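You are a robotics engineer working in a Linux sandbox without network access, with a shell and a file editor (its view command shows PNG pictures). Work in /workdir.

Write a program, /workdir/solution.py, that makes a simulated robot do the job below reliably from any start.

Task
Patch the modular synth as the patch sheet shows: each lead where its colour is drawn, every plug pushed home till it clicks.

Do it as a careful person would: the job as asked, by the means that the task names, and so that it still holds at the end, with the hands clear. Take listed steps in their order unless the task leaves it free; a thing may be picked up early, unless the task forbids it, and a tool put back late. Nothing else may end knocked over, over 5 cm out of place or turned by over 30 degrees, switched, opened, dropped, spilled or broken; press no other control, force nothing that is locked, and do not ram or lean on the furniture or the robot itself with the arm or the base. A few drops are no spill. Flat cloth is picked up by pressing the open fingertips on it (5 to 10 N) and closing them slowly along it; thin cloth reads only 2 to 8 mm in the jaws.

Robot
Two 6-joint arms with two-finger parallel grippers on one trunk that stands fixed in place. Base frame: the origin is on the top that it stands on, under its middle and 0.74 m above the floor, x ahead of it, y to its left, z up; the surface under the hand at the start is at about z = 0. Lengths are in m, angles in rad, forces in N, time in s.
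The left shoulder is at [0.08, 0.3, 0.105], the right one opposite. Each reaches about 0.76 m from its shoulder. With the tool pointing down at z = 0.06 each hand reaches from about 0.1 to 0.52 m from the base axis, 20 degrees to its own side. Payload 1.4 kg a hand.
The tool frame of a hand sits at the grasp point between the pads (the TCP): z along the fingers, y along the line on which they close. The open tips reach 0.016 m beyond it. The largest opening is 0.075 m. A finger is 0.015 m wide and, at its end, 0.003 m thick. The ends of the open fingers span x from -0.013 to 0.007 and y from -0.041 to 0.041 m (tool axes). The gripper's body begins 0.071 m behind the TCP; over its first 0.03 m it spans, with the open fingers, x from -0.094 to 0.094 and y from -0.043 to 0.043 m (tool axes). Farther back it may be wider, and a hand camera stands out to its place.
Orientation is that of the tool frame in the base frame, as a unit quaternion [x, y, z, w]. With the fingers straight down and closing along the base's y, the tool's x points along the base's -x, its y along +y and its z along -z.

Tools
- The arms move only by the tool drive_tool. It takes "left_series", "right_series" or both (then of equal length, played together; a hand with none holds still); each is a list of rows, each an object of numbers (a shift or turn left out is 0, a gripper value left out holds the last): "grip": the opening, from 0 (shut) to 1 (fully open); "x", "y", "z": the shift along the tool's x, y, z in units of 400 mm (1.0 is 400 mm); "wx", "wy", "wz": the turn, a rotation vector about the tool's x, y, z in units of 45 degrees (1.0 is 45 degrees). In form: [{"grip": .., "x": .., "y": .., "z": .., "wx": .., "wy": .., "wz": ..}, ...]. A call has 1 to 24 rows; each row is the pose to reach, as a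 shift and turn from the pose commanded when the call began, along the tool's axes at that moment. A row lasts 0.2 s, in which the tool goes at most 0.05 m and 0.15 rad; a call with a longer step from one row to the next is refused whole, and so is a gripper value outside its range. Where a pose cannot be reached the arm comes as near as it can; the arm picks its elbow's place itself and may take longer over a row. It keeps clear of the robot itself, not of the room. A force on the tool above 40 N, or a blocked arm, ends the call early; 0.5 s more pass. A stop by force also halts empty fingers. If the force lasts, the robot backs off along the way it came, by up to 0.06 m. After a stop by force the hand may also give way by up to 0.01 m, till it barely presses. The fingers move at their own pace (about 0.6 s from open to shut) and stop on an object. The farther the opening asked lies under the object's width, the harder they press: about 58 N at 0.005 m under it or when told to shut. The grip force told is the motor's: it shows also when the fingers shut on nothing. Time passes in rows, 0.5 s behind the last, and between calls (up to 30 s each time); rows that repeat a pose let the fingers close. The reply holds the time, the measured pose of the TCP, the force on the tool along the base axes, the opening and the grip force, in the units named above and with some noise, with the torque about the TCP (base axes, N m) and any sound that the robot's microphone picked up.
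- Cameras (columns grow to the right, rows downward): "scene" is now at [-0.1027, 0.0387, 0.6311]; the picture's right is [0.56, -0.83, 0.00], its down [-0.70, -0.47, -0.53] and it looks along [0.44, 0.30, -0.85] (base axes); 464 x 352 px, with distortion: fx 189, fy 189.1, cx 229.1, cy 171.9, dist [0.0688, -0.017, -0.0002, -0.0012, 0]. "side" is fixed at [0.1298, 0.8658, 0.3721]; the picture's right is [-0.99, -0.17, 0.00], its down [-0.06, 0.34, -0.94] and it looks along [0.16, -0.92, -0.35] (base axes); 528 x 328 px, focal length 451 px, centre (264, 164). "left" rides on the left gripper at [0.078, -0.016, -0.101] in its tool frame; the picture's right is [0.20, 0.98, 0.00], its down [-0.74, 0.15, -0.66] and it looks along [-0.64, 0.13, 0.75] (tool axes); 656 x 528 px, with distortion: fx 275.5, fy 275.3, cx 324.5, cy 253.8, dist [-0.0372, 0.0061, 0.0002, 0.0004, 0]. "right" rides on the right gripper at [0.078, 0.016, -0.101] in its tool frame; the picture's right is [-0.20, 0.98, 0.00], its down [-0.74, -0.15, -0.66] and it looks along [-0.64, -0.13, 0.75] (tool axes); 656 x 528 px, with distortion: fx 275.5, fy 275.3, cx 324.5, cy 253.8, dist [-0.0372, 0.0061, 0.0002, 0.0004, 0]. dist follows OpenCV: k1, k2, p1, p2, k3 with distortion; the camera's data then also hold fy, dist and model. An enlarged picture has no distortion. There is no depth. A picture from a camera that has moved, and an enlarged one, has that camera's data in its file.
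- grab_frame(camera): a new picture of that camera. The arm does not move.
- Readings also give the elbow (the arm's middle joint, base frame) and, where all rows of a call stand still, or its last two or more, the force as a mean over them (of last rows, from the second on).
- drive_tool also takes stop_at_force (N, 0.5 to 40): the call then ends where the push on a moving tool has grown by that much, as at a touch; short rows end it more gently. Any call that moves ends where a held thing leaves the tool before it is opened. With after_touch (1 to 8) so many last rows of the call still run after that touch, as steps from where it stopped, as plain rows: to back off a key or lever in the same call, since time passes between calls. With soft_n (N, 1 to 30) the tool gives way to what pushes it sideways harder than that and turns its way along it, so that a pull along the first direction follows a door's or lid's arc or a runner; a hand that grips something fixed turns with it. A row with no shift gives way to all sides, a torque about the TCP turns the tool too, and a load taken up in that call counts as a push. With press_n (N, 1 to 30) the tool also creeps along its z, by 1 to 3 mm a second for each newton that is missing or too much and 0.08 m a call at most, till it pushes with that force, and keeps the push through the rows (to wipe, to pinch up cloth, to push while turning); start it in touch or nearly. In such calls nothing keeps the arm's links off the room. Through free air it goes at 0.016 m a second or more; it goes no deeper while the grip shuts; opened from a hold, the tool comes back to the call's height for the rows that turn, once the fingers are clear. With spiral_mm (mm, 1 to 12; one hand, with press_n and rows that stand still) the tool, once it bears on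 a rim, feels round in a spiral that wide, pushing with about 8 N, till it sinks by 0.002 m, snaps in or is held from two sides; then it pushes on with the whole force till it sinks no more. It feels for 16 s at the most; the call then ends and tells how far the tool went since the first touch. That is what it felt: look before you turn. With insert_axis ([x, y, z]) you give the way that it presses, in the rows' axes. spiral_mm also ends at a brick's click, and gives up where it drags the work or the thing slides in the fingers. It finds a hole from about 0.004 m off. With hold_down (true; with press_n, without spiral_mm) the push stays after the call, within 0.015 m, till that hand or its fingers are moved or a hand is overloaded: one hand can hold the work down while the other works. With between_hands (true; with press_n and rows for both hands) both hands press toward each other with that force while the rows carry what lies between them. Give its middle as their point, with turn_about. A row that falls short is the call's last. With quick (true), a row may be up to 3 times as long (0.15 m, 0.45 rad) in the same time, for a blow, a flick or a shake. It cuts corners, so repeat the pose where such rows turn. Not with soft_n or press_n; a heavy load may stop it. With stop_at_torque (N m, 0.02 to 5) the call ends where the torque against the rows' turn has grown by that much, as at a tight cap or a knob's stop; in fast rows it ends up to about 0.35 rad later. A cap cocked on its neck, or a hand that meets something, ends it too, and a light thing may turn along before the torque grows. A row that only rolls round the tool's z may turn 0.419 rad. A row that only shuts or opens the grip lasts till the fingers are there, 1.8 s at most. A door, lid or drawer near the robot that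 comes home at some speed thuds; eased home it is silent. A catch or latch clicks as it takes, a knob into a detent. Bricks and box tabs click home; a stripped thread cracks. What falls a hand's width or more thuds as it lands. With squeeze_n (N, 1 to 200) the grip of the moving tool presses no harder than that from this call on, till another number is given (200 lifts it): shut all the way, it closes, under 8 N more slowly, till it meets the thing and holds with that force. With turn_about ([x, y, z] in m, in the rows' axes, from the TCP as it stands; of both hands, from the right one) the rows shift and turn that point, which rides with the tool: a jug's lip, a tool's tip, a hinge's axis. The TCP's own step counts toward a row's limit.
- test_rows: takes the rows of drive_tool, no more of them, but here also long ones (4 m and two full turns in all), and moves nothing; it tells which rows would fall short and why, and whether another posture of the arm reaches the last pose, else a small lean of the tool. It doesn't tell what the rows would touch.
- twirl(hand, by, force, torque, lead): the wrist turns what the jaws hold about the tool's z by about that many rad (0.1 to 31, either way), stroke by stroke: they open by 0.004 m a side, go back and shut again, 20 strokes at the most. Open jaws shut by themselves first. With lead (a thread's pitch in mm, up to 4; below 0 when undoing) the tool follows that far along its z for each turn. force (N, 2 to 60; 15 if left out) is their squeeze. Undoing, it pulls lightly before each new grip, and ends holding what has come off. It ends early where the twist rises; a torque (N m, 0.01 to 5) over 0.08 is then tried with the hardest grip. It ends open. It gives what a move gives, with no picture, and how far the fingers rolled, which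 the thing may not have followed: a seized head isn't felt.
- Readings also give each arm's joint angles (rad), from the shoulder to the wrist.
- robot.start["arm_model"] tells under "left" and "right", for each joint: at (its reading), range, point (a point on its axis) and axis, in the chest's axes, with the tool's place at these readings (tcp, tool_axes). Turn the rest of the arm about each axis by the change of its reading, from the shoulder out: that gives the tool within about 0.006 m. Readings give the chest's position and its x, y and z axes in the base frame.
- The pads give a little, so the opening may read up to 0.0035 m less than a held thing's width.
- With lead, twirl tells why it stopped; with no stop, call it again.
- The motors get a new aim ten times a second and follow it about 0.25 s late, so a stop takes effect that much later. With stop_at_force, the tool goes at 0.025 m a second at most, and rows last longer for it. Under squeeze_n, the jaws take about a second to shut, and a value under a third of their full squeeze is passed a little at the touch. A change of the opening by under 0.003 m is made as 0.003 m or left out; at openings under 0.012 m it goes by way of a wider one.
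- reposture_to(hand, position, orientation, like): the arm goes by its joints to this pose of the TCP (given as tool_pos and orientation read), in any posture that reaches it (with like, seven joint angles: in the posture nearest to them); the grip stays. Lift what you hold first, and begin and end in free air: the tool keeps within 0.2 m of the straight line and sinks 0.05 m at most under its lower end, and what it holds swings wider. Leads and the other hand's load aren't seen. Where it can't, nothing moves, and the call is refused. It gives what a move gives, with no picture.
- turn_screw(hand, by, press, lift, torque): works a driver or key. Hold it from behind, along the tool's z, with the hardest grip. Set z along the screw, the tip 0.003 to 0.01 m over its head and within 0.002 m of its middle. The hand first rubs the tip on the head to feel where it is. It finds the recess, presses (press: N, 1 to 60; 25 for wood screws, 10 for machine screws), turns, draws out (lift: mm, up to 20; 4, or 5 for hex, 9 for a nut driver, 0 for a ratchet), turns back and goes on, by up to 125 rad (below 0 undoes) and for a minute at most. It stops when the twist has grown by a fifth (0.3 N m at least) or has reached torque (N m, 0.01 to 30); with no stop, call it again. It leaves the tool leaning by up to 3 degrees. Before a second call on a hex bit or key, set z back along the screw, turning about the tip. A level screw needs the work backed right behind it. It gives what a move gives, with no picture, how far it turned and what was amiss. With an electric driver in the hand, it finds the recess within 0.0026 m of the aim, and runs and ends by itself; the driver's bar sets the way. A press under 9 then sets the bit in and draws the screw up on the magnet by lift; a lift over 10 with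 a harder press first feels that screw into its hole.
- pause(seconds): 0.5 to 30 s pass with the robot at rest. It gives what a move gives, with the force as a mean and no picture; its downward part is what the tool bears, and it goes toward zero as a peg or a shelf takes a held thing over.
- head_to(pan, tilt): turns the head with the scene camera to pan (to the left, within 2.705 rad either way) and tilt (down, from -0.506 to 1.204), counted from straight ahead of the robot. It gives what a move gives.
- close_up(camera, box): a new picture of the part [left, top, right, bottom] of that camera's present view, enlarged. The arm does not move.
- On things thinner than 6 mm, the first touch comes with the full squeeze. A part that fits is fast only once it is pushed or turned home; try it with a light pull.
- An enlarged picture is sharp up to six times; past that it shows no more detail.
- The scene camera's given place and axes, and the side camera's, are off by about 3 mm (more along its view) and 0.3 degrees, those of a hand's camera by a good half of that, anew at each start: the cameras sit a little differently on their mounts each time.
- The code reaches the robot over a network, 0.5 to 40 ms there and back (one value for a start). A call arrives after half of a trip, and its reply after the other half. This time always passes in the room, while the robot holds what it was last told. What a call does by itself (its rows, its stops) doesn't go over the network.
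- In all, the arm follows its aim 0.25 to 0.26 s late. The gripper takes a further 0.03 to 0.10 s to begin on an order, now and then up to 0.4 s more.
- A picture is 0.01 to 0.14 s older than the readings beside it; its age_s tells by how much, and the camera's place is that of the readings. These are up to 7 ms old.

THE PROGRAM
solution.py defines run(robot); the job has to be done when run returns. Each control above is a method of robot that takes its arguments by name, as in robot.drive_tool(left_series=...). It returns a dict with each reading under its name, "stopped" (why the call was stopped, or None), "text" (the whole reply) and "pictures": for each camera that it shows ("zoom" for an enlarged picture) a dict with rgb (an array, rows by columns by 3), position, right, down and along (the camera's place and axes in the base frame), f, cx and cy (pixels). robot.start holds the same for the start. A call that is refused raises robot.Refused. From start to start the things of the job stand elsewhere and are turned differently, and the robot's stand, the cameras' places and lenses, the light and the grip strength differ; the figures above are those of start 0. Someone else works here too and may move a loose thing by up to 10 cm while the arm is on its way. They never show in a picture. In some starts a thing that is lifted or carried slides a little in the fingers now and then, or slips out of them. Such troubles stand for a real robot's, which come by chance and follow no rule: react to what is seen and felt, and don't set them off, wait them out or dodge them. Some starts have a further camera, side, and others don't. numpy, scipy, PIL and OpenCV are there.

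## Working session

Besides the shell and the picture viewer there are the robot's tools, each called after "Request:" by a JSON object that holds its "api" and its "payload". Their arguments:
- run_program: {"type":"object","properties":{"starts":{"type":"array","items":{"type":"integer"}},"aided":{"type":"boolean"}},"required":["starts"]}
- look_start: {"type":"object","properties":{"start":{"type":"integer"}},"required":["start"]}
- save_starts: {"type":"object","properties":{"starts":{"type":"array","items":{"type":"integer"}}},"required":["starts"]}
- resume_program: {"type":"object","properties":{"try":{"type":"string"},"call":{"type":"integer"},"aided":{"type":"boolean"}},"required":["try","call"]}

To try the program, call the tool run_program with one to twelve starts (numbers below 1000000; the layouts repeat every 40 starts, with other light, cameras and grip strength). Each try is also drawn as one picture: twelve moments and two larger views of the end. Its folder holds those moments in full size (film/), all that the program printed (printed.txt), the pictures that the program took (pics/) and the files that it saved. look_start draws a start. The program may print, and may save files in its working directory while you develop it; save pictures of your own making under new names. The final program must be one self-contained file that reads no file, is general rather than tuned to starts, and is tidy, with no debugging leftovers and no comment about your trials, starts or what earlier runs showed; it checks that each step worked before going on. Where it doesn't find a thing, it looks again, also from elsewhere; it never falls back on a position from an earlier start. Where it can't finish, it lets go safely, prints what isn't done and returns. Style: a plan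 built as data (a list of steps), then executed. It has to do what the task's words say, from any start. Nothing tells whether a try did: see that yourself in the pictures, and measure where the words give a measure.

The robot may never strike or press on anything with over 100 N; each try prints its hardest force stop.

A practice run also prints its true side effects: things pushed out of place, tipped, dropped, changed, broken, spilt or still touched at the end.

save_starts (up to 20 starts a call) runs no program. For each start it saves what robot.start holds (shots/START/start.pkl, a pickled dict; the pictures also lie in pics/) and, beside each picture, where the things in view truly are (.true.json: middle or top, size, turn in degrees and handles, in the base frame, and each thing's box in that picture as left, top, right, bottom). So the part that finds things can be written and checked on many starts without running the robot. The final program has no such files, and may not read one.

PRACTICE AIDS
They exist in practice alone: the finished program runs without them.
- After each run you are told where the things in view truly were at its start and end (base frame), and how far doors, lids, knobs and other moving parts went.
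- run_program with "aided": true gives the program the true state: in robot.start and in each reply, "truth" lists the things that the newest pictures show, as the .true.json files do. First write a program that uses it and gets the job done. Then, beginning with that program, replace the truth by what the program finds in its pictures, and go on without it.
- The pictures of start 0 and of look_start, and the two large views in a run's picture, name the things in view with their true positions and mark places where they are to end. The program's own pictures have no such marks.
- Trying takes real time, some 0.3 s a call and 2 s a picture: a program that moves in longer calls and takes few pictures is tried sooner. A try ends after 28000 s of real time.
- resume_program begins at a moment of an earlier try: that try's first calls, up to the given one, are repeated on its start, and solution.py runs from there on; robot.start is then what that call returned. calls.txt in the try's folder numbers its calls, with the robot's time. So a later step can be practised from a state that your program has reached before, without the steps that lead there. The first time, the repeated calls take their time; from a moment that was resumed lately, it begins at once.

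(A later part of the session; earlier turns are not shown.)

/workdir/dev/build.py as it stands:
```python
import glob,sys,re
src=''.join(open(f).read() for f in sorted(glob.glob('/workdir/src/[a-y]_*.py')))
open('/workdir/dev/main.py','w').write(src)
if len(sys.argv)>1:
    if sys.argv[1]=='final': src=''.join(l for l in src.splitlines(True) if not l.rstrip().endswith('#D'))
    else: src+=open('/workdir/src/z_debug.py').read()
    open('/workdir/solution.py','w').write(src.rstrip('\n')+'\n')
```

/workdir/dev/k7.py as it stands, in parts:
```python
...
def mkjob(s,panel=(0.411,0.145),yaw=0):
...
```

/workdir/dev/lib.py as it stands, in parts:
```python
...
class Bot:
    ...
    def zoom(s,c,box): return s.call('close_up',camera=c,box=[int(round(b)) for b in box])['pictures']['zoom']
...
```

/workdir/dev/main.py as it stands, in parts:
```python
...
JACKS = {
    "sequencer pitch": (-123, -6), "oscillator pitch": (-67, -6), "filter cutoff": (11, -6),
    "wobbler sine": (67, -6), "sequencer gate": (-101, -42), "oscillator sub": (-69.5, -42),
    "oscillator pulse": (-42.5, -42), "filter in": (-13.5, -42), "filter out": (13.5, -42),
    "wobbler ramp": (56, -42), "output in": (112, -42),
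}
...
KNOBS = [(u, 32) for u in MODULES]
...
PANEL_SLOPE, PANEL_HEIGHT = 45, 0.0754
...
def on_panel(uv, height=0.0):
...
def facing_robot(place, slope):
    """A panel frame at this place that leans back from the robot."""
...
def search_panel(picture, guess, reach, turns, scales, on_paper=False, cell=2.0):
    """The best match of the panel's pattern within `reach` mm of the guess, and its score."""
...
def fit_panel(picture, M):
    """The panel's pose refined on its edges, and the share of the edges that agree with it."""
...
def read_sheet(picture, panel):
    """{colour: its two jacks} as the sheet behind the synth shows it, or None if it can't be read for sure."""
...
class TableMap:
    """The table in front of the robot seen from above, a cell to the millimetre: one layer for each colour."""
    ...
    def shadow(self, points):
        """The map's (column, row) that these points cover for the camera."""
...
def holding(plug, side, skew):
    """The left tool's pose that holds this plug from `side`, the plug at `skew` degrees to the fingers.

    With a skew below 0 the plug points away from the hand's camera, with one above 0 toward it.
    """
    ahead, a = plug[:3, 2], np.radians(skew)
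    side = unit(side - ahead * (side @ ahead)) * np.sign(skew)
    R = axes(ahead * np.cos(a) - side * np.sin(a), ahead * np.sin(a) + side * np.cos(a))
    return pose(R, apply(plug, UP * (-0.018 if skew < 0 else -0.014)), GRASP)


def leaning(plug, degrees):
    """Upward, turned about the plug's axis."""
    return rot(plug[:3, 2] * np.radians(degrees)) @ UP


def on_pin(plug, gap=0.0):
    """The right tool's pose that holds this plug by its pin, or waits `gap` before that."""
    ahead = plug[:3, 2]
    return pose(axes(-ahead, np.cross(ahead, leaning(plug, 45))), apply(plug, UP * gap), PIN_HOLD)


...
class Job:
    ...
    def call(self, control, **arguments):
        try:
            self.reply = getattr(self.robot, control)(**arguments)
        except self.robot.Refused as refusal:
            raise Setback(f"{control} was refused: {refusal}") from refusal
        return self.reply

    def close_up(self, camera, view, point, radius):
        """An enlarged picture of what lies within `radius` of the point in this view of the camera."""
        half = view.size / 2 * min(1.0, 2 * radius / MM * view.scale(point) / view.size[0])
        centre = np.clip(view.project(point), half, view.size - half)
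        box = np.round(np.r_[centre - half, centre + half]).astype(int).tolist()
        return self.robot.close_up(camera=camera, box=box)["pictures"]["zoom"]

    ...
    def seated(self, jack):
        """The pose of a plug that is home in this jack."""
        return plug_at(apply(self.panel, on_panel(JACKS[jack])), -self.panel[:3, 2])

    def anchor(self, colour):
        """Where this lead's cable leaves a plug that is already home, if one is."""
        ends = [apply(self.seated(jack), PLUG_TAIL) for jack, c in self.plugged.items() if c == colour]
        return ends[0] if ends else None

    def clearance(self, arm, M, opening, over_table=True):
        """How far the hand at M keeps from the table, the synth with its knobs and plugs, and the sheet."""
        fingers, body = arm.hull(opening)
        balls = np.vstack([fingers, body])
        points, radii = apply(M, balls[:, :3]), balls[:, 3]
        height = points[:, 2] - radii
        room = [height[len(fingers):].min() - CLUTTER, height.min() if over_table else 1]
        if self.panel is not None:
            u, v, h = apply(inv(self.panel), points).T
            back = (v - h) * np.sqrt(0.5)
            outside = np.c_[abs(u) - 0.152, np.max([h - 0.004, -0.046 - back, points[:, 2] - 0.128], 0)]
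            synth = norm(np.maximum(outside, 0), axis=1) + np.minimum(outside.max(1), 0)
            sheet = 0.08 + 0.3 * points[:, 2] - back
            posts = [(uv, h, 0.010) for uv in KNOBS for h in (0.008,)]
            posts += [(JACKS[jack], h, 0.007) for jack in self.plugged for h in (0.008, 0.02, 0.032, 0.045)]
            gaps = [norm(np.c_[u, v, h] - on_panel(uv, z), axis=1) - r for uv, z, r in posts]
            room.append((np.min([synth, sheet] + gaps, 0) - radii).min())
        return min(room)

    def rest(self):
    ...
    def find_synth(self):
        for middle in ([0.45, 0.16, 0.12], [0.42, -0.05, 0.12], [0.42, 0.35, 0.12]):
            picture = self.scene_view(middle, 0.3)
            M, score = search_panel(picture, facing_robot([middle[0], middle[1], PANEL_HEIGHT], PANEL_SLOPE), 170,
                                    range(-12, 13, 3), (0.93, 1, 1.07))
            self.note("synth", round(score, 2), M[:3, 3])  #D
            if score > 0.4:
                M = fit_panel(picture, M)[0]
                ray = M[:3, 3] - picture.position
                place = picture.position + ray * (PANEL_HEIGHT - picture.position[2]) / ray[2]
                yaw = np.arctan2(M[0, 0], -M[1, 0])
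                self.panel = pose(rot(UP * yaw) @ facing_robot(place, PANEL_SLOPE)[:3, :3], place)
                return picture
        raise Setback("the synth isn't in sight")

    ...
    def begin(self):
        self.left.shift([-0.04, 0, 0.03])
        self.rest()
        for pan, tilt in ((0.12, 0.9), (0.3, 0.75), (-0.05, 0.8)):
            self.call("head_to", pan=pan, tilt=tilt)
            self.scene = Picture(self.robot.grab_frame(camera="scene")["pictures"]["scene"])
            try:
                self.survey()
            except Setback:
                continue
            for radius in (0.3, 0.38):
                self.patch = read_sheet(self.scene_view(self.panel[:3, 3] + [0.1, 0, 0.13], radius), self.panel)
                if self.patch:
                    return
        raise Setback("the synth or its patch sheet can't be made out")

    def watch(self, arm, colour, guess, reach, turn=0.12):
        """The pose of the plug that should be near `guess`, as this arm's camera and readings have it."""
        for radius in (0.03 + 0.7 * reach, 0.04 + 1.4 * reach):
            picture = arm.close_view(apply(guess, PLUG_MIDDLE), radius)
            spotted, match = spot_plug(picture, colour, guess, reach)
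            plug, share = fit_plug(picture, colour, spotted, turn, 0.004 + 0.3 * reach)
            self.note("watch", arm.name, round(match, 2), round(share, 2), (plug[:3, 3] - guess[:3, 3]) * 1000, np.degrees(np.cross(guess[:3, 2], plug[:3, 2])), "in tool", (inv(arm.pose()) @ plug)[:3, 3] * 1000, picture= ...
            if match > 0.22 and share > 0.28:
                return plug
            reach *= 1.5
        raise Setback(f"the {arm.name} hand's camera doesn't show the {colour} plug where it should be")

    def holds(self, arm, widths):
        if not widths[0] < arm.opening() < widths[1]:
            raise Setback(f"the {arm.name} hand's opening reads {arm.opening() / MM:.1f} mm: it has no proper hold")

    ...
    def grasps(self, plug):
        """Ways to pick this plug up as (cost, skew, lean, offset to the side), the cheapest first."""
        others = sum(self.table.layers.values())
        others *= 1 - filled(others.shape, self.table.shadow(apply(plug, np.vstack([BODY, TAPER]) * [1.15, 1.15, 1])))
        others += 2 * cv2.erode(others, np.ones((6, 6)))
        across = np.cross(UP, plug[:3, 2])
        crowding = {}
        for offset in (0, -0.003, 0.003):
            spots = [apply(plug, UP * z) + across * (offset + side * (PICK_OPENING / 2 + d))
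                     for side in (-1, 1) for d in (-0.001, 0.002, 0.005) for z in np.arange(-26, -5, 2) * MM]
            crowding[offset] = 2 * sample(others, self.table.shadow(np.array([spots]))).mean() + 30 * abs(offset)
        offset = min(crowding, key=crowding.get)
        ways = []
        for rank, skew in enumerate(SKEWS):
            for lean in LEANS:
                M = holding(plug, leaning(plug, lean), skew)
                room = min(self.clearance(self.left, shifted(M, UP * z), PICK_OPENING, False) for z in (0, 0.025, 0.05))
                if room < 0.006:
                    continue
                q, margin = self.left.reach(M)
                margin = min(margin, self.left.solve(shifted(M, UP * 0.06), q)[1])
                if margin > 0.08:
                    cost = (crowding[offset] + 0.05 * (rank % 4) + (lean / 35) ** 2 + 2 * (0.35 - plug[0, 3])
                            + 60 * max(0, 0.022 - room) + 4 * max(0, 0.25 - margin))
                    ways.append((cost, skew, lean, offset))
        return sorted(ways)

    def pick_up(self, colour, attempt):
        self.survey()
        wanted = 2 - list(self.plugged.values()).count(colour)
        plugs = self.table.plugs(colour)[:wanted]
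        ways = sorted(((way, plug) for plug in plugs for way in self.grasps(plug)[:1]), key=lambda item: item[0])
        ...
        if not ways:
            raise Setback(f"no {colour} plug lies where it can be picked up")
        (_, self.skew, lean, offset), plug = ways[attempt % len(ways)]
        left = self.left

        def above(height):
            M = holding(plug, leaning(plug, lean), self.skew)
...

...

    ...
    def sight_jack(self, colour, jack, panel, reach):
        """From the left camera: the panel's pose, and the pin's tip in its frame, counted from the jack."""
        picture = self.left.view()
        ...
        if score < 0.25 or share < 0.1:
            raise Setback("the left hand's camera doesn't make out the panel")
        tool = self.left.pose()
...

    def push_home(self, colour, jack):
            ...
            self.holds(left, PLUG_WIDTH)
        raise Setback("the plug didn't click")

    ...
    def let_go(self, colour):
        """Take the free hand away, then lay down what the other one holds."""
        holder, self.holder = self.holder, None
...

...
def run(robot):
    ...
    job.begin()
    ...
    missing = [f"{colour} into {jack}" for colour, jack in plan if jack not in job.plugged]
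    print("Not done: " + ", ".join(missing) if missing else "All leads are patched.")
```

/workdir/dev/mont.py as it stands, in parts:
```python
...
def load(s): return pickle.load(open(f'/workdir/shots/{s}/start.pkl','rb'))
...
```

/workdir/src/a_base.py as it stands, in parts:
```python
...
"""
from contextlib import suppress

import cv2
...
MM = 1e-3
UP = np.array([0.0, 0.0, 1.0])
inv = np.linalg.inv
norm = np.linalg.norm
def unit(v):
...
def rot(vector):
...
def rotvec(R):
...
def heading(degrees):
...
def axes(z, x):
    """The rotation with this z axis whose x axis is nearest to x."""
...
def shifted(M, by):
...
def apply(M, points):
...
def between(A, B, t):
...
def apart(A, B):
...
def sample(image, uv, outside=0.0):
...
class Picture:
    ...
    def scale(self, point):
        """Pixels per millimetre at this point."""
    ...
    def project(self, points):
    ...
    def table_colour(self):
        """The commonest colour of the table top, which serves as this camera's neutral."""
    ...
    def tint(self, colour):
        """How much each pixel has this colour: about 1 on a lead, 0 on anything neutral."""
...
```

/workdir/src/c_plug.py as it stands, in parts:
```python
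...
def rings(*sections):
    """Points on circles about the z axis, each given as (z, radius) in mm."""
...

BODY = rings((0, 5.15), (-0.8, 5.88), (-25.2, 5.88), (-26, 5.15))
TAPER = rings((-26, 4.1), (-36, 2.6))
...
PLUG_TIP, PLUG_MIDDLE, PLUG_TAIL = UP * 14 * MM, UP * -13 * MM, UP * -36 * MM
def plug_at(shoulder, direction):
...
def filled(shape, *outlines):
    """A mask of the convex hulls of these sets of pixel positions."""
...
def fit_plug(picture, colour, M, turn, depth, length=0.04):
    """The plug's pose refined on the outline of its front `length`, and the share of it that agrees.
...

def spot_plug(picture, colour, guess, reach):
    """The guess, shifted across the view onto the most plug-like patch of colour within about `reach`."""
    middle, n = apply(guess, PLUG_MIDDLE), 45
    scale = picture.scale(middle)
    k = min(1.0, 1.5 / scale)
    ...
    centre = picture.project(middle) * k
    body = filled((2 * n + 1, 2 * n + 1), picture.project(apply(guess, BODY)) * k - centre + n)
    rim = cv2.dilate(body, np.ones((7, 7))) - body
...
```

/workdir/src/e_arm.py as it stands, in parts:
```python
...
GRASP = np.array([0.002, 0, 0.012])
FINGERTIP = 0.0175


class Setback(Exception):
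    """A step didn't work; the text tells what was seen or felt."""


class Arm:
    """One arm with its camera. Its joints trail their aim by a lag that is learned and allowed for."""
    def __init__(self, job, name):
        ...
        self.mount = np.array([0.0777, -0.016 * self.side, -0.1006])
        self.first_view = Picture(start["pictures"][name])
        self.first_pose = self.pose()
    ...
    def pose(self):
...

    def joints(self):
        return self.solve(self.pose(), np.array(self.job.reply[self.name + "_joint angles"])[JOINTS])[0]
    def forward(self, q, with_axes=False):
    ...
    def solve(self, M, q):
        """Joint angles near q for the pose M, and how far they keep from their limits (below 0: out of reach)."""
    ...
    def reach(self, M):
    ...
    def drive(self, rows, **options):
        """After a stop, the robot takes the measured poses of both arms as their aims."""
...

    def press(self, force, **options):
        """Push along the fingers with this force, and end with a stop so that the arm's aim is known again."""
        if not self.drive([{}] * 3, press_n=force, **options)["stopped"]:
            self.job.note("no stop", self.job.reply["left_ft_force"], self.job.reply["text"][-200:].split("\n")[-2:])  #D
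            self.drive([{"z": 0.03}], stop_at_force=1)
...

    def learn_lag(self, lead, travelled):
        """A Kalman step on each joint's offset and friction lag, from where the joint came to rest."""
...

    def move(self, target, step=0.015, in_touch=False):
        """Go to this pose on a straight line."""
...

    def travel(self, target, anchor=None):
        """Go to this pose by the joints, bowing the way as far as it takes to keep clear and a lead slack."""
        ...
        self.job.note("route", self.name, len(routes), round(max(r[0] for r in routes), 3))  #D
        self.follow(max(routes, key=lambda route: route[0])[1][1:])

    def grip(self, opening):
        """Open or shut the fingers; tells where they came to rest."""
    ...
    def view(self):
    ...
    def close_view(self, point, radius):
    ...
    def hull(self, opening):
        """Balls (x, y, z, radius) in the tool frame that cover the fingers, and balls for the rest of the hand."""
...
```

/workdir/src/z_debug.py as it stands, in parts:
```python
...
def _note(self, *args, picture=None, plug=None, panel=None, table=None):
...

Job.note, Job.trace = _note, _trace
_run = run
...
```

```bash
cd /workdir/src; cp -r ../src ../dev/src_026; python3 - <<'E'
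import re
def sub(f,a,b,n=1):
    s=open(f).read(); assert s.count(a)>=1,(f,a); open(f,'w').write(s.replace(a,b) if n==0 else s.replace(a,b,n))
sub('a_base.py','from contextlib import suppress\n','from collections import namedtuple\nfrom contextlib import suppress\nfrom itertools import permutations\n')
sub('c_plug.py','BODY = rings((0, 5.15), (-0.8, 5.88), (-25.2, 5.88), (-26, 5.15))','BODY = rings((0, 5.1), (-0.8, 5.8), (-25.2, 5.8), (-26, 5.1))')
sub('c_plug.py','def spot_plug(picture, colour, guess, reach):','def spot_plug(picture, colour, guess, reach, length=0.04):')
sub('c_plug.py','''    middle, n = apply(guess, PLUG_MIDDLE), 45
''','''    front = np.maximum(BODY, [-1, -1, -length])
    middle, n = apply(guess, front.mean(0)), 45
''')
sub('c_plug.py','picture.project(apply(guess, BODY)) * k','picture.project(apply(guess, front)) * k')
s=open('e_arm.py').read()
a=s.index('    def press(self'); b=s.index('    def learn_lag')
s=s[:a]+'''    def push(self, direction, force):
        """Push this way, given in the tool's axes, till the force is reached."""
        self.aim = self.solve(self.forward(self.aim) @ pose(np.eye(3), direction * 0.144), self.aim)[0]
        self.drive([dict(zip("xyz", (direction * 0.015 * (i + 1)).tolist())) for i in range(24)], stop_at_force=force)

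    def stride(self, path):
        """Go through these joint angles; tells how far each joint's aim then leads it, from -1 to 1."""
        q = self.joints()
        lead = np.clip((self.aim - q - self.lag[:, 0]) / self.lag[:, 1], -1, 1)
        poses = [self.forward(self.aim)]
        for next_q in path:
            lead, q = np.clip(lead + 10 * (next_q - q) / self.lag[:, 1], -1, 1), next_q
            self.aim = q + self.lag[:, 0] + lead * self.lag[:, 1]
            A, B = poses[-1], self.forward(self.aim)
            distance, angle = apart(A, B)
            n = int(max(distance / 0.045, angle / 0.13)) + 1
            poses += [between(A, B, (i + 1) / n) for i in range(n)]
        poses += poses[-1:]
        for i in range(0, len(poses) - 1, 24):
            steps = [inv(poses[i]) @ M for M in poses[i + 1:i + 25]]
            rows = [dict(zip(("x", "y", "z", "wx", "wy", "wz"),
                             np.r_[M[:3, 3] / 0.4, rotvec(M[:3, :3]) / (np.pi / 4)].tolist())) for M in steps]
            reply = self.drive(rows)
            if reply["stopped"]:
                raise Setback(f"the {self.name} arm was stopped: {reply['stopped']}")
        return lead

    def follow(self, path, span=STRIDE):
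        """Go through these joint angles `span` at a time, and step back where something holds the hand."""
        path = [self.joints(), *path]
        marks = np.array([apply(self.forward(q), [GRASP, self.mount]) for q in path])
        begun = 0
        for i in range(1, len(path)):
            if i + 1 < len(path) and norm(marks[i + 1] - marks[begun], axis=1).max() < span:
                continue
            before = self.load()
            lead = self.stride(path[begun + 1:i + 1])
            if self.load() > max(TENSION, before - 1) and norm(apply(self.pose(), GRASP) - marks[i, 0]) > 0.007:
                self.job.trace(self, path[i])  #D
                self.job.snap()  #D
                self.stride(path[max(begun - 1, 0):i][::-1])
                raise Setback(f"something holds the {self.name} hand back")
            begun = i
        self.job.trace(self, path[-1])  #D
        self.learn_lag(lead, norm(path[-1] - path[0]))

'''+s[b:]
a=s.index('    def move(self'); b=s.index('    def travel')
s=s[:a]+'''    def line(self, target, step):
        """Joint angles along the straight line to this pose."""
        now, path = self.pose(), [self.joints()]
        distance, angle = apart(now, target)
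        n = int(max(distance / step, angle / 0.09)) + 1
        for i in range(n):
            q, margin = self.solve(between(now, target, (i + 1) / n), path[-1])
            if margin < 0:
                raise Setback(f"a pose is out of the {self.name} arm's reach")
            path.append(q)
        return path[1:]

    def move(self, target, step=0.015):
        self.follow(self.line(target, step))

    def shift(self, by):
        self.move(shifted(self.pose(), by))

    def touch(self, target, step):
        """Go toward a pose that may lie a little inside something."""
        path = self.line(target, step)
        self.stride(path)
        self.job.trace(self, path[-1])  #D

'''+s[b:]
s=s.replace('def travel(self, target, anchor=None):','def travel(self, target, anchor=None, span=STRIDE):').replace("key=lambda route: route[0])[1][1:])","key=lambda route: route[0])[1][1:], span)")
s=s.replace('''    def joints(self):''','''    def load(self):
        return norm(self.job.reply[self.name + "_ft_force"])

    def joints(self):''')
a=s.index('\nBOWS = ')
s=s[:a]+'\n'
s=s.replace('FINGERTIP = 0.0175\n','''FINGERTIP = 0.0175
LEAD_REACH = 0.29
STRIDE, TENSION = 0.045, 6.0
BOWS = sorted((np.array([a, b, c]) for a in (0, -0.15, -0.35, 0.15) for b in (0, -0.15, -0.35, 0.2)
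               for c in (0, -0.3, 0.3)), key=norm)
''')
open('e_arm.py','w').write(s.rstrip('\n')+'\n\n\n')
E
cat > f_job.py <<'E'
# ---------------------------------------------------------------- the job

CLUTTER = 0.015
PLUG_WIDTH, PIN_WIDTH = (0.008, 0.0118), (0.0008, 0.0045)
PICK_OPENING = 0.022
SKEWS = (-55, -60, -65, -51, 80, 90, 70, 62)
LEANS = (0, -12, 12, -24, 24, -34, 34)
FIRST_MEETING = plug_at([0.30, 0.07, 0.15], heading(-117))
SECOND_MEETING = plug_at([0.32, 0.08, 0.155], heading(-78))
PIN_HOLD, BODY_HOLD = UP * (FINGERTIP + 0.003), UP * (FINGERTIP + 0.010)
HANGING_LENGTH = 0.355

# `loops` names the other leads that will hang from the panel by the time this lead's second plug is picked up.
Step = namedtuple("Step", "colour jack loops")


def holding(plug, side, skew):
    """The left tool's pose that holds this plug from `side`, the plug at `skew` degrees to the fingers.

    With a skew below 0 the plug points away from the hand's camera, with one above 0 toward it.
    """
    ahead, a = plug[:3, 2], np.radians(skew)
    side = unit(side - ahead * (side @ ahead)) * np.sign(skew)
    R = axes(ahead * np.cos(a) - side * np.sin(a), ahead * np.sin(a) + side * np.cos(a))
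    return pose(R, apply(plug, UP * (-0.018 if skew < 0 else -0.014)), GRASP)


def leaning(plug, degrees):
    """Upward, turned about the plug's axis."""
    return rot(plug[:3, 2] * np.radians(degrees)) @ UP


def on_pin(plug, gap=0.0):
    """The right tool's pose that holds this plug by its pin, or waits `gap` before that."""
    ahead = plug[:3, 2]
    return pose(axes(-ahead, np.cross(ahead, leaning(plug, 45))), apply(plug, UP * gap), PIN_HOLD)


def from_behind(plug, gap=0.0):
    """The left tool's pose that holds this plug along its fingers, or waits `gap` beside and behind that.

    The camera is rolled out to the right, since below the fingers it would catch in the hanging cable.
    """
    side = leaning(plug, -55)
    return pose(axes(plug[:3, 2], -side), apply(plug, UP * -0.6 * gap) + side * gap, BODY_HOLD)


def resting(arm):
    outward = heading(35 if arm.side > 0 else 15)
    return pose(axes(0.7 * outward - 0.7 * UP, -UP), [0.3, 0.45, 0.2] if arm.side > 0 else [0.3, -0.24, 0.2])


class Job:
    def __init__(self, robot):
        self.robot, self.reply = robot, robot.start
        self.left, self.right = Arm(self, "left"), Arm(self, "right")
        self.scene = Picture(robot.start["pictures"]["scene"])
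        self.cast = self.scene.table_colour()
        self.panel = None
        self.table = None
        self.patch = {}
        self.plugged = {}
        self.heard = ""
        self.holder = None
        self.held = None
        self.skew = None
        self.misreading = {"left": np.zeros(3), "right": np.zeros(3)}

    def note(self, *args, **more): pass  #D
    def trace(self, *args): pass  #D
    def snap(self, *args): pass  #D
    def call(self, control, **arguments):
        try:
            self.reply = getattr(self.robot, control)(**arguments)
        except self.robot.Refused as refusal:
            raise Setback(f"{control} was refused: {refusal}") from refusal
        return self.reply

    def close_up(self, camera, view, point, radius):
        """An enlarged picture of what lies within `radius` of the point in this view of the camera."""
        half = view.size / 2 * min(1.0, 2 * radius / MM * view.scale(point) / view.size[0])
        centre = np.clip(view.project(point), half, view.size - half)
        box = np.round(np.r_[centre - half, centre + half]).astype(int).tolist()
        return self.robot.close_up(camera=camera, box=box)["pictures"]["zoom"]

    def scene_view(self, point, radius):
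        return Picture(self.close_up("scene", self.scene, np.array(point), radius), self.cast)

    # ---- what is where

    def seated(self, jack):
        """The pose of a plug that is home in this jack."""
        return plug_at(apply(self.panel, on_panel(JACKS[jack])), -self.panel[:3, 2])

    def anchor(self, colour):
        """Where this lead's cable leaves a plug that is already home, if one is."""
        ends = [apply(self.seated(jack), PLUG_TAIL) for jack, c in self.plugged.items() if c == colour]
        return ends[0] if ends else None

    def under_loop(self, colour, places):
        """How likely these places on the table are to lie under this lead once it is patched, from 0 to 1."""
        u, v, h = apply(inv(self.panel), places).T
        left, right = sorted(JACKS[jack][0] * MM for jack in self.patch[colour])
        beside, beyond = np.maximum(left - u, u - right), (h - v) * np.sqrt(0.5) - 0.18
        return np.clip(1 - np.maximum(beside, beyond) / 0.05, 0, 1)

    def clearance(self, arm, M, opening, over_table=True):
        """How far the hand at M keeps from the table, the synth with its knobs and plugs, and the sheet."""
        fingers, body = arm.hull(opening)
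        balls = np.vstack([fingers, body])
        points, radii = apply(M, balls[:, :3]), balls[:, 3]
        height = points[:, 2] - radii
        room = [height[len(fingers):].min() - CLUTTER, height.min() if over_table else 1]
        if self.panel is not None:
            u, v, h = apply(inv(self.panel), points).T
            back = (v - h) * np.sqrt(0.5)
            outside = np.c_[abs(u) - 0.152, np.max([h - 0.004, -0.046 - back, points[:, 2] - 0.128], 0)]
            synth = norm(np.maximum(outside, 0), axis=1) + np.minimum(outside.max(1), 0)
            sheet = 0.08 + 0.3 * points[:, 2] - back
            posts = [(uv, 0.008, 0.010) for uv in KNOBS]
            posts += [(JACKS[jack], z, 0.007) for jack in self.plugged for z in (0.008, 0.02, 0.032, 0.045)]
            gaps = [norm(np.c_[u, v, h] - on_panel(uv, z), axis=1) - r for uv, z, r in posts]
            room.append((np.min([synth, sheet] + gaps, 0) - radii).min())
        return min(room)

    def withdraw(self, arm):
        """Take an empty hand to its rest. Where a lead holds it back, turn the camera down and rise out of it."""
        for roll in (0, -60, 60):
            with suppress(Setback):
                if apart(arm.pose(), resting(arm))[0] > 0.04:
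                    arm.travel(resting(arm))
                return
            with suppress(Setback):
                now = arm.pose()
                level = axes(now[:3, 2] * [1, 1, 0] + 0.01 * heading(0), -UP) @ rot(UP * np.radians(roll))
                arm.travel(pose(level, np.r_[now[:2, 3], max(now[2, 3], 0.17)]))
                arm.shift(UP * (0.34 - arm.pose()[2, 3]))
        raise Setback(f"the {arm.name} hand doesn't come free")

    def find_synth(self):
        last = [] if self.panel is None else [self.panel[:2, 3]]
        for x, y in last + [(0.45, 0.16), (0.42, -0.05), (0.42, 0.35)]:
            picture = self.scene_view([x + 0.015, y, 0.12], 0.3)
            M, score = search_panel(picture, facing_robot([x, y, PANEL_HEIGHT], PANEL_SLOPE), 170,
                                    range(-18, 19, 3), (0.93, 1, 1.07))
            self.note("synth", round(score, 2), M[:3, 3])  #D
            if score > 0.37:
                M = fit_panel(picture, M)[0]
                ray = M[:3, 3] - picture.position
                place = picture.position + ray * (PANEL_HEIGHT - picture.position[2]) / ray[2]
                yaw = np.arctan2(M[0, 0], -M[1, 0])
                self.panel = pose(rot(UP * yaw) @ facing_robot(place, PANEL_SLOPE)[:3, :3], place)
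                self.note("panel at", place, np.degrees(yaw).round(1), picture=picture)  #D
                return picture
        raise Setback("the synth isn't in sight")

    def survey(self):
        """With both hands out of the way, find the synth, see which plugs are still in it and map the table."""
        self.withdraw(self.right)
        self.withdraw(self.left)
        picture = self.find_synth()
        for jack, colour in list(self.plugged.items()):
            body = picture.project(apply(self.seated(jack), BODY[None] * [0.6, 0.6, 1]))
            if sample(picture.tint(colour), body).mean() < 0.08:
                self.note("UNSEATED", jack)  #D
                del self.plugged[jack]
        self.map_table([self.scene_view([0.3, y, 0], 0.23) for y in (0.0, 0.33)])

    def map_table(self, pictures):
        self.table = TableMap(pictures, self.panel, [self.seated(jack) for jack in self.plugged])

    def begin(self):
        self.left.shift([-0.04, 0, 0.03])
        for arm in (self.right, self.left):
            arm.travel(resting(arm), span=1)
        for pan, tilt in ((0.12, 0.9), (0.3, 0.75), (-0.05, 0.8)):
            self.call("head_to", pan=pan, tilt=tilt)
            self.scene = Picture(self.robot.grab_frame(camera="scene")["pictures"]["scene"])
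            with suppress(Setback):
                self.survey()
                for radius in (0.3, 0.38):
                    self.patch = read_sheet(self.scene_view(self.panel[:3, 3] + [0.1, 0, 0.13], radius), self.panel)
                    if self.patch:
                        return
        raise Setback("the synth or its patch sheet can't be made out")

    def watch(self, arm, colour, guess, reach):
        """The pose of the plug that should be near `guess`, as this arm's camera and readings have it.

        The right camera sees only the front of a plug, which stands out of the left hand's fingers.
        """
        turn, length = (0.12, 0.04) if arm is self.left else (0.01, 0.007)
        for radius in (0.03 + 0.7 * reach, 0.04 + 1.4 * reach):
            picture = arm.close_view(apply(guess, PLUG_MIDDLE), radius)
            spotted, match = spot_plug(picture, colour, guess, reach, length)
            plug, share = fit_plug(picture, colour, spotted, turn, 0.004 + 0.3 * reach, length)
            self.note("watch", arm.name, round(match, 2), round(share, 2), (plug[:3, 3] - guess[:3, 3]) * 1000, np.degrees(np.cross(guess[:3, 2], plug[:3, 2])), "in tool", (inv(arm.pose()) @ plug)[:3, 3] * 1000, picture=picture, plug=plug)  #D
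            if match > 0.22 and share > 0.28:
                return plug
            reach *= 1.5
        raise Setback(f"the {arm.name} hand's camera doesn't show the {colour} plug where it should be")

    def holds(self, arm, widths):
        if not widths[0] < arm.opening() < widths[1]:
            raise Setback(f"the {arm.name} hand's opening reads {arm.opening() / MM:.1f} mm: it has no proper hold")

    # ---- picking a plug up

    def grasps(self, plug):
        """Ways to pick this plug up as (cost, skew, lean, offset to the side), the cheapest first."""
        others = sum(self.table.layers.values())
        others *= 1 - filled(others.shape, self.table.shadow(apply(plug, np.vstack([BODY, TAPER]) * [1.15, 1.15, 1])))
        others += 2 * cv2.erode(others, np.ones((6, 6)))
        across = np.cross(UP, plug[:3, 2])
        crowding = {}
        for offset in (0, -0.003, 0.003):
            spots = [apply(plug, UP * z) + across * (offset + side * (PICK_OPENING / 2 + d))
                     for side in (-1, 1) for d in (-0.001, 0.002, 0.005) for z in np.arange(-26, -5, 2) * MM]
            crowding[offset] = 2 * sample(others, self.table.shadow(np.array([spots]))).mean() + 30 * abs(offset)
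        offset = min(crowding, key=crowding.get)
        ways = []
        for rank, skew in enumerate(SKEWS):
            for lean in LEANS:
                M = holding(plug, leaning(plug, lean), skew)
                room = min(self.clearance(self.left, shifted(M, UP * z), PICK_OPENING, False) for z in (0, 0.025, 0.05))
                if room < 0.006:
                    continue
                q, margin = self.left.reach(M)
                margin = min(margin, self.left.solve(shifted(M, UP * 0.07), q)[1])
                if margin > 0.08:
                    cost = (crowding[offset] + 0.05 * (rank % 4) + (lean / 35) ** 2
                            + 60 * max(0, 0.022 - room) + 4 * max(0, 0.25 - margin))
                    ways.append((cost, skew, lean, offset))
        return sorted(ways)

    def find_plugs(self, colour):
        """The loose plugs of this colour, each with its ways; if there is no way, as the left hand sees them."""
        loose = 2 - list(self.plugged.values()).count(colour)
        self.survey()
        for y in (None, 0.33, 0.0):
            if y is not None:
                self.left.travel(pose(axes(heading(0) * 0.4 - UP, -heading(0)), [0.33, y, 0.22]))
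                self.map_table([self.left.view()])
            plugs = [(plug, self.grasps(plug)) for plug in self.table.plugs(colour)[:loose]]
            self.note("plugs", colour, self.table.scores[0], [(p[:2, 3], np.degrees(np.arctan2(p[1, 2], p[0, 2])).round(), np.round(w[:1], 3)) for p, w in plugs], table=[p for p, _ in plugs])  #D
            if any(ways for _, ways in plugs):
                return plugs
        raise Setback(f"no {colour} plug lies where it can be picked up")

    def pick_up(self, step, attempt):
        left, colour = self.left, step.colour
        plugs = self.find_plugs(colour)
        choices = sorted((way[0] + 2 * (0.35 - plug[0, 3]) + 0.15 * rank, way, k)
                         for k, (plug, ways) in enumerate(plugs) for rank, way in enumerate(ways[:3]))
        _, (_, self.skew, lean, offset), k = choices[attempt % len(choices)]
        plug, _ = plugs.pop(k)

        def above(height):
            M = holding(plug, leaning(plug, lean), self.skew)
            return shifted(M, UP * height + np.cross(UP, plug[:3, 2]) * offset)

        left.grip(PICK_OPENING)
        left.travel(above(0.06), span=1)
        plug = self.watch(left, colour, plug, 0.025)
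        left.move(above(0.018))
        plug = self.watch(left, colour, plug, 0.008)
        left.touch(above(-0.002), 0.007)
        left.grip(0)
        self.held = inv(left.pose()) @ plug
        self.held[1, 3] = 0
        self.holds(left, PLUG_WIDTH)
        self.holder = left
        left.shift(UP * 0.06)
        self.holds(left, PLUG_WIDTH)
        stays_handy = any(ways and ways[0][0] + sum(self.under_loop(c, other[:3, 3]) for c in step.loops) < 0.8
                          for other, ways in plugs)
        if self.anchor(colour) is None and not stays_handy:
            self.draw_out(step)

    def free_spot(self, step, anchor):
        """The clearest place on the table that the left hand reaches, and this lead from the anchor."""
        cells = np.moveaxis(np.mgrid[120:220:5, 200:560:5], 0, -1).reshape(-1, 2)
        places = self.table.place(cells)
        merit = np.minimum(self.table.room(step.colour)[tuple(cells.T)], 0.05) - 0.1 * abs(places[:, 1] - anchor[1])
        merit -= 0.05 * sum(self.under_loop(colour, places) for colour in step.loops)
        merit -= np.maximum(0, norm(places - anchor, axis=1) + 0.06 - LEAD_REACH)
        merit -= np.maximum(0, norm(places - SECOND_MEETING[:3, 3], axis=1) + 0.03 - LEAD_REACH)
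        return places[merit.argmax()]

    def draw_out(self, step):
        """Lift the whole lead by the held plug, so that its other plug comes down on a free spot."""
        spot = self.free_spot(step, apply(self.seated(step.jack), PLUG_TAIL))
        plugs = [plug_at(spot + heading(turn) * 0.08 + UP * HANGING_LENGTH, heading(turn)) for turn in range(-120, -29, 15)]
        ways = [holding(plug, leaning(plug, 45), self.skew) for plug in plugs]
        self.note("draw out", spot)  #D
        self.left.travel(max(ways, key=lambda M: min(self.left.reach(M)[1], 0.3)))
        self.snap()  #D

    # ---- changing hands

    def take(self, arm, colour, plug, aim, gap, widths):
        """Steer the open hand by its camera to aim(plug), by way of aim(plug, gap), and shut it on the plug."""
        expected, opening, deeper = plug[:3, 3], arm.opening(), np.eye(4)
        plug = self.watch(arm, colour, shifted(plug, self.misreading[arm.name]), 0.035)
        for _ in range(3):
            for away in (gap, 0, 0, 0):
                arm.move(aim(plug, away) @ deeper, step=0.01)
                plug = self.watch(arm, colour, plug, 0.008)
                if (abs((inv(arm.pose()) @ aim(plug) @ deeper)[:3, 3]) < [0.0025, 0.0035, 0.0025]).all():
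                    break
            self.misreading[arm.name] = plug[:3, 3] - expected
            held = inv(arm.pose()) @ plug
            if widths[0] < arm.grip(0) < widths[1]:
                self.holder, self.held = arm, held
                return
            deeper[2, 3] += 0.002 if arm.opening() < widths[0] else -0.002
            arm.grip(opening)
        raise Setback(f"the {arm.name} hand gets no proper hold of the plug")

    def hand_over(self, step):
        left, right = self.left, self.right
        left.travel(holding(FIRST_MEETING, leaning(FIRST_MEETING, 45), self.skew), self.anchor(step.colour))
        self.holds(left, PLUG_WIDTH)
        plug = plug_at(apply(left.pose(), self.held[:3, 3]), FIRST_MEETING[:3, 2])
        right.grip(0.018)
        right.travel(on_pin(shifted(plug, self.misreading["right"]), 0.05), span=1)
        self.take(right, step.colour, plug, on_pin, 0.02, PIN_WIDTH)
        left.grip(0.03)
        left.shift(left.pose()[:3, 2] * -0.05 + UP * 0.015)

    def take_back(self, step):
        left, right = self.left, self.right
        right.move(shifted(on_pin(SECOND_MEETING), self.misreading["right"]), step=0.02)
        self.holds(right, PIN_WIDTH)
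        plug = shifted(right.pose() @ self.held, -self.misreading["right"])
        left.travel(from_behind(shifted(SECOND_MEETING, self.misreading["left"]), 0.045), span=0.1)
        self.take(left, step.colour, plug, from_behind, 0.015, PLUG_WIDTH)
        self.held = plug_at(self.held[:3, 3] * [1, 0, 1], self.held[:3, 2] * [1, 0, 1])
        self.snap()  #D
        right.grip(0.018)
        right.shift(plug[:3, 2] * 0.03)
        right.travel(resting(right), span=0.1)
        self.holds(left, PLUG_WIDTH)

    # ---- pushing a plug home

    def sight_jack(self, step, panel, reach):
        """From the left camera: the panel's pose, and the pin's tip in its frame, counted from the jack."""
        picture = self.left.view()
        panel, score = search_panel(picture, panel, reach, (-6, -3, 0, 3, 6), (0.92, 1, 1.08))
        panel, share = fit_panel(picture, panel)
        self.note("panel", round(score, 2), round(share, 2), panel[:3, 3], panel[:3, 2])  #D
        if score < 0.22 or share < 0.05:
            self.note("lost", picture=picture, panel=panel)  #D
            raise Setback("the left hand's camera doesn't make out the panel")
        tool = self.left.pose()
        guesses = tool @ self.held, spot_plug(picture, step.colour, tool @ self.held, 0.006)[0]
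        plug, share = max((fit_plug(picture, step.colour, guess, 0.004, 0.0002, 0.005) for guess in guesses),
                          key=lambda fit: fit[1])
        if share > 0.72 and abs((inv(tool) @ plug)[1, 3]) < 0.003:
            self.held = inv(tool) @ plug
        tip = apply(inv(panel) @ tool @ self.held, PLUG_TIP) - on_panel(JACKS[step.jack])
        self.note("in hand", round(share, 2), self.held[:3, 3] * 1000, self.held[:3, 2], "tip", tip * 1000, picture=picture, plug=tool @ self.held, panel=panel)  #D
        return panel, tip

    def facing_jack(self, jack, panel, roll, tip):
        """The left tool's pose that has the held plug square to the panel, its tip at `tip` from the jack."""
        square = axes(-panel[:3, 2], -panel[:3, 1]) @ rot(UP * np.radians(roll))
        return pose(square @ axes(self.held[:3, 2], heading(0)).T, apply(panel, on_panel(JACKS[jack]) + tip),
                    apply(self.held, PLUG_TIP))

    def best_roll(self, jack):
        """The camera as far out to the right as the wrist and the plugs next to this jack allow."""
        def merit(roll):
            far, home = [self.facing_jack(jack, self.panel, roll, UP * height) for height in (0.055, -0.014)]
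            return (-roll / 45 + 300 * min(self.clearance(self.left, home, 0.012), 0.003)
                    + 10 * min(self.left.reach(far)[1], self.left.reach(home)[1], 0.2))
        return max((-50, -40, -30, -20), key=merit)

    def push_home(self, step):
        left, roll, drift = self.left, self.best_roll(step.jack), np.zeros(3)
        self.note("roll", roll)  #D
        left.travel(self.facing_jack(step.jack, self.panel, roll, UP * 0.055), self.anchor(step.colour))
        self.holds(left, PLUG_WIDTH)
        panel, tip = self.sight_jack(step, self.panel, 130)
        for _ in range(10):
            for _ in range(4):
                left.move(self.facing_jack(step.jack, panel, roll, UP * (0.022 if tip[2] > 0.035 else 0.008)), 0.01)
                panel, tip = self.sight_jack(step, panel, 20)
                if 0.004 < tip[2] < 0.012 and norm(tip[:2]) < 0.003:
                    break
            self.holds(left, PLUG_WIDTH)
            self.heard = ""
            left.touch(self.facing_jack(step.jack, panel, roll, UP * -0.007 - drift), 0.004)
            panel, tip = self.sight_jack(step, panel, 20)
            for force, depth in ((22, 0.003), (34, -0.004), (40, -0.004)):
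                if "snap" not in self.heard and tip[2] < depth and norm(tip[:2]) < 0.0018 - min(tip[2], 0) / 2:
                    left.push(self.held[:3, 2], force)
                    self.note("push", force, self.reply["stopped"] and self.reply["stopped"][:17], self.reply["left_ft_force"], self.heard)  #D
                    panel, tip = self.sight_jack(step, panel, 20)
            if "snap" in self.heard and tip[2] < -0.008:
                self.plugged[step.jack], self.holder = step.colour, None
                left.grip(0.017)
                left.shift(panel[:3, 2] * 0.05 + UP * 0.01)
                left.shift(UP * 0.04)
                return
            if abs(tip[2]) < 0.003:
                # The tip stands on the panel, which tells how far from the camera it really is.
                ray = unit(apply(self.held, PLUG_TIP) - left.mount)
                self.held = shifted(self.held, ray * 0.7 * tip[2] / ray[2])
                drift = np.clip(drift + 0.4 * tip * [1, 1, 0], -0.003, 0.003)
            left.touch(shifted(left.pose(), panel[:3, 2] * (0.012 - 3 * min(tip[2], 0))), 0.01)
            tip = UP * 0.012
        raise Setback("the plug didn't click")

    # ---- when a step doesn't work

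    def lay_down(self, arm, step):
        anchor = self.anchor(step.colour)
        spot = self.free_spot(step, FIRST_MEETING[:3, 3] if anchor is None else anchor)
        ways = [pose(axes(heading(turn) * 0.5 - UP, -heading(turn)), spot + UP * 0.008, apply(self.held, PLUG_MIDDLE))
                for turn in range(-120, 121, 15)]
        M = max(ways, key=lambda M: min(arm.reach(shifted(M, UP * 0.06))[1], 0.3) + 0.03 * arm.side * M[0, 0]
                + 20 * min(self.clearance(arm, M, 0.03, False), 0.02))
        lowest = apply(M @ self.held, [PLUG_TIP, PLUG_TAIL])[:, 2].min()
        M = shifted(M, UP * max(0, 0.01 - lowest))
        arm.travel(shifted(M, UP * 0.06), anchor)
        arm.touch(M, 0.015)

    def let_go(self, step):
        """Take the free hand away, then lay down what the other one holds."""
        holder, self.holder = self.holder, None
        for arm in sorted((self.right, self.left), key=lambda arm: arm is holder):
            if apart(arm.pose(), resting(arm))[0] < 0.04:
                continue
            with suppress(Setback):
                if arm is holder and arm.opening() > PIN_WIDTH[0]:
                    arm.shift(arm.pose()[:3, 2] * -0.03)
                    self.lay_down(arm, step)
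            with suppress(Setback):
                arm.grip(0.026)
                arm.shift(arm.pose()[:3, 2] * -0.045 + UP * 0.02)
            with suppress(Setback):
                self.withdraw(arm)

    def plug_in(self, step, attempt):
        self.note("STEP", step, attempt)  #D
        try:
            self.pick_up(step, attempt)
            self.hand_over(step)
            self.take_back(step)
            self.push_home(step)
        except Setback as setback:
            print(f"{step.colour} into {step.jack}: {setback}")
            self.note("SETBACK", step.colour, step.jack, setback)  #D
            self.snap()  #D
            self.let_go(step)


def make_plan(job):
    """The steps in the order that keeps the leads best out of each other's way; of each, the left jack first."""
    colours = list(job.patch)
    ends = {colour: sorted(job.patch[colour], key=JACKS.get) for colour in colours}
    places = {c: np.array([apply(M, PLUG_MIDDLE) for M in job.table.plugs(c)[:2]] or [job.table.middle(c)])
              for c in colours}
    buries = {(a, b): 2 * job.under_loop(a, places[b]).mean() for a in colours for b in colours}
    covers = {(a, b): a != b and job.table.covers(a, b) for a in colours for b in colours}

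    def steps(order):
        closed = {colour: len(order) - order[::-1].index(colour) for colour in colours}
        return [Step(c, ends[c][c in order[:i]], tuple(k for k in colours if closed[k] < closed[c]))
                for i, c in enumerate(order)]

    def cost(plan):
        total = 0.0
        for i, step in enumerate(plan):
            u, v = JACKS[step.jack]
            total += 0.1 * (i > 0 and plan[i - 1].colour != step.colour) - 0.01 * i * u * MM
            for earlier in plan[:i]:
                total += 10 * (abs(JACKS[earlier.jack][0] - u) < 20 and JACKS[earlier.jack][1] > v)
                if step.jack == ends[step.colour][0]:
                    looped = earlier.jack == ends[earlier.colour][1]
                    total += buries[earlier.colour, step.colour] if looped else 0.5 * covers[step.colour, earlier.colour]
        return total

    return min((steps(order) for order in sorted(set(permutations(colours * 2)))), key=cost)


def run(robot):
    job, plan = Job(robot), []
    try:
        job.begin()
        plan = make_plan(job)
        job.note("plan", [step.jack for step in plan])  #D
        for attempts in (range(3), range(3, 5)):
            for step in plan:
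                for attempt in attempts:
                    if step.jack not in job.plugged:
                        job.plug_in(step, attempt)
            job.survey()
    except Setback as setback:
        print(f"Stopped: {setback}")
    missing = [f"{step.colour} into {step.jack}" for step in plan if step.jack not in job.plugged]
    print("All leads are patched." if plan and not missing else f"Not done: {', '.join(missing) or 'all leads'}")
E
python3 - <<'E'
s=open('/workdir/src/z_debug.py').read()
s=s.replace('Job.note, Job.trace = _note, _trace','''def _snap(self):
    _note(self, "snap", picture=self.scene_view([0.3, 0.13, 0.12], 0.28))


Job.note, Job.trace, Job.snap = _note, _trace, _snap''')
open('/workdir/src/z_debug.py','w').write(s)
E
cd ../dev; python3 build.py dev; cat > k9.py <<'E'
from k7 import *
import glob,json,time
from PIL import Image
def pic(f,cast):
    d=json.load(open(f[:-4]+'.json')); d['rgb']=np.array(Image.open(f))[...,:3]; return Picture(d,cast)
for s in range(1,7):
    j=mkjob(s); zs=sorted(glob.glob(f'/workdir/runs/026_start{s}/pics/*zoom.png'))[:4]; zs=[pic(f,j.cast) for f in zs]
    j.panel=None; j.scene_view=lambda *a: zs[0]; j.find_synth(); j.map_table(zs[1:3]); j.patch=read_sheet(zs[3],j.panel)
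    t=time.time(); plan=make_plan(j); print(s,[p.jack for p in plan],round(time.time()-t,1))
    for st in plan[:2]:
        for pl in j.table.plugs(st.colour)[:2]: print('   ',st.colour,np.round(j.grasps(pl)[:1],2),[round(j.under_loop(c,pl[:3,3]),1) for c in st.loops],j.free_spot(st,apply(j.seated(st.jack),PLUG_TAIL)))
L=j.left
for spot in ([0.19,0,0],[0.19,0.15,0],[0.19,0.3,0],[0.28,0.3,0],[0.28,0,0]):
  for sk in (-55,80):
    ps=[plug_at(spot + heading(t) * 0.08 + UP * HANGING_LENGTH, heading(t)) for t in range(-150, -29, 15)]
    print(spot,sk,[int(np.degrees(L.reach(holding(p,leaning(p,45),sk))[1])) for p in ps])
for y in (0.33,0): print(L.reach(pose(axes(heading(0) * 0.4 - UP, -heading(0)), [0.33, y, 0.22])))
E
python3 k9.py
```

```text
1 ['filter out', 'sequencer pitch', 'oscillator pitch', 'filter cutoff', 'wobbler sine', 'oscillator pulse', 'filter in', 'output in'] 2.3
    green [[ 0. 80.  0.  0.]] [np.float64(0.2), np.float64(0.0), np.float64(1.0)] [0.19  0.15  0.006]
    green [[ 0. 80.  0.  0.]] [np.float64(0.3), np.float64(0.0), np.float64(1.0)] [0.19  0.15  0.006]
    yellow [[ 0. 80.  0.  0.]] [] [0.225 0.27  0.006]
    yellow [[ 0. 80.  0.  0.]] [] [0.225 0.27  0.006]
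2 ['filter out', 'sequencer pitch', 'oscillator pitch', 'oscillator pulse', 'filter in', 'filter cutoff', 'wobbler sine', 'output in'] 2.3
    green [[ 1.41 90.   24.    0.  ]] [np.float64(0.5), np.float64(0.0), np.float64(1.0)] [0.19  0.2   0.006]
    green [[ 0.17 90.   12.    0.  ]] [np.float64(0.1), np.float64(0.0), np.float64(1.0)] [0.19  0.2   0.006]
    yellow [[ 0. 80.  0.  0.]] [] [0.26  0.285 0.006]
    yellow [[ 0. 80.  0.  0.]] [] [0.26  0.285 0.006]
3 ['filter out', 'sequencer pitch', 'oscillator pitch', 'oscillator pulse', 'filter in', 'filter cutoff', 'wobbler sine', 'output in'] 2.0
    green [[ 0. 80.  0.  0.]] [np.float64(1.0), np.float64(0.5), np.float64(0.0)] [0.19  0.22  0.006]
    green [[ 0. 80.  0.  0.]] [np.float64(0.9), np.float64(0.6), np.float64(0.0)] [0.19  0.22  0.006]
    yellow [[  0.05 -60.     0.     0.  ]] [] [0.2   0.255 0.006]
    yellow [[ 0.13 80.    0.   -0.  ]] [] [0.2   0.255 0.006]
4 ['filter out', 'sequencer pitch', 'oscillator pitch', 'filter cutoff', 'oscillator pulse', 'filter in', 'wobbler sine', 'output in'] 2.1
    green [[  0.05 -60.     0.     0.  ]] [np.float64(1.0), np.float64(0.0), np.float64(0.5)] [0.19  0.19  0.006]
    green [[ 0. 80.  0.  0.]] [np.float64(0.7), np.float64(0.0), np.float64(0.8)] [0.19  0.19  0.006]
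    yellow [[  0.05 -60.     0.     0.  ]] [] [0.225 0.27  0.006]
    yellow [[  0.05 -60.     0.     0.  ]] [] [0.225 0.27  0.006]
5 ['sequencer pitch', 'filter out', 'oscillator pitch', 'oscillator pulse', 'filter in', 'filter cutoff', 'wobbler sine', 'output in'] 2.3
    yellow [[ 0. 80.  0.  0.]] [] [0.205 0.26  0.006]
    yellow [[ 0.09 80.    0.    0.  ]] [] [0.205 0.26  0.006]
    green [[  0.05 -60.     0.     0.  ]] [np.float64(1.0), np.float64(0.2), np.float64(0.3)] [0.19  0.17  0.006]
    green [[  0.05 -60.     0.     0.  ]] [np.float64(1.0), np.float64(0.5), np.float64(0.0)] [0.19  0.17  0.006]
6 ['filter out', 'sequencer pitch', 'oscillator pitch', 'oscillator pulse', 'filter in', 'filter cutoff', 'wobbler sine', 'output in'] 2.0
    green [[ 0.05 90.    0.    0.  ]] [np.float64(0.7), np.float64(0.8), np.float64(0.0)] [0.19  0.225 0.006]
    green [[ 0. 80.  0.  0.]] [np.float64(0.8), np.float64(0.7), np.float64(0.0)] [0.19  0.225 0.006]
    yellow [[ 0. 80.  0.  0.]] [] [0.245 0.28  0.006]
    yellow [[ 0. 80.  0.  0.]] [] [0.245 0.28  0.006]
[0.19, 0, 0] -55 [20, 26, 28, 25, 17, 1, -57, -57, -57]
[0.19, 0, 0] 80 [17, 6, -10, -28, -49, -57, -57, -57, -57]
[0.19, 0.15, 0] -55 [-20, 6, 15, 15, 12, 5, -5, -20, -39]
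[0.19, 0.15, 0] 80 [-4, 4, 0, -23, -45, -56, -42, -54, -66]
[0.19, 0.3, 0] -55 [-79, -79, -78, -77, -19, 0, -4, -8, -14]
[0.19, 0.3, 0] 80 [-62, -59, -55, -47, -20, -31, -60, -46, -48]
[0.28, 0.3, 0] -55 [-74, -66, -54, -22, 4, 16, 19, 17, 11]
[0.28, 0.3, 0] 80 [-48, -35, -18, -3, 5, 7, -12, -34, -55]
[0.28, 0, 0] -55 [10, 23, 28, 29, 24, 13, -57, -57, -57]
[0.28, 0, 0] 80 [15, 19, 5, -10, -28, -57, -57, -57, -57]
(array([-0.121, -0.118,  1.555,  1.327,  1.526, -0.112]), np.float64(0.20885238229058722))
(array([0.877, 0.541, 0.723, 1.627, 1.861, 0.841]), np.float64(-0.09081414972791557))
```

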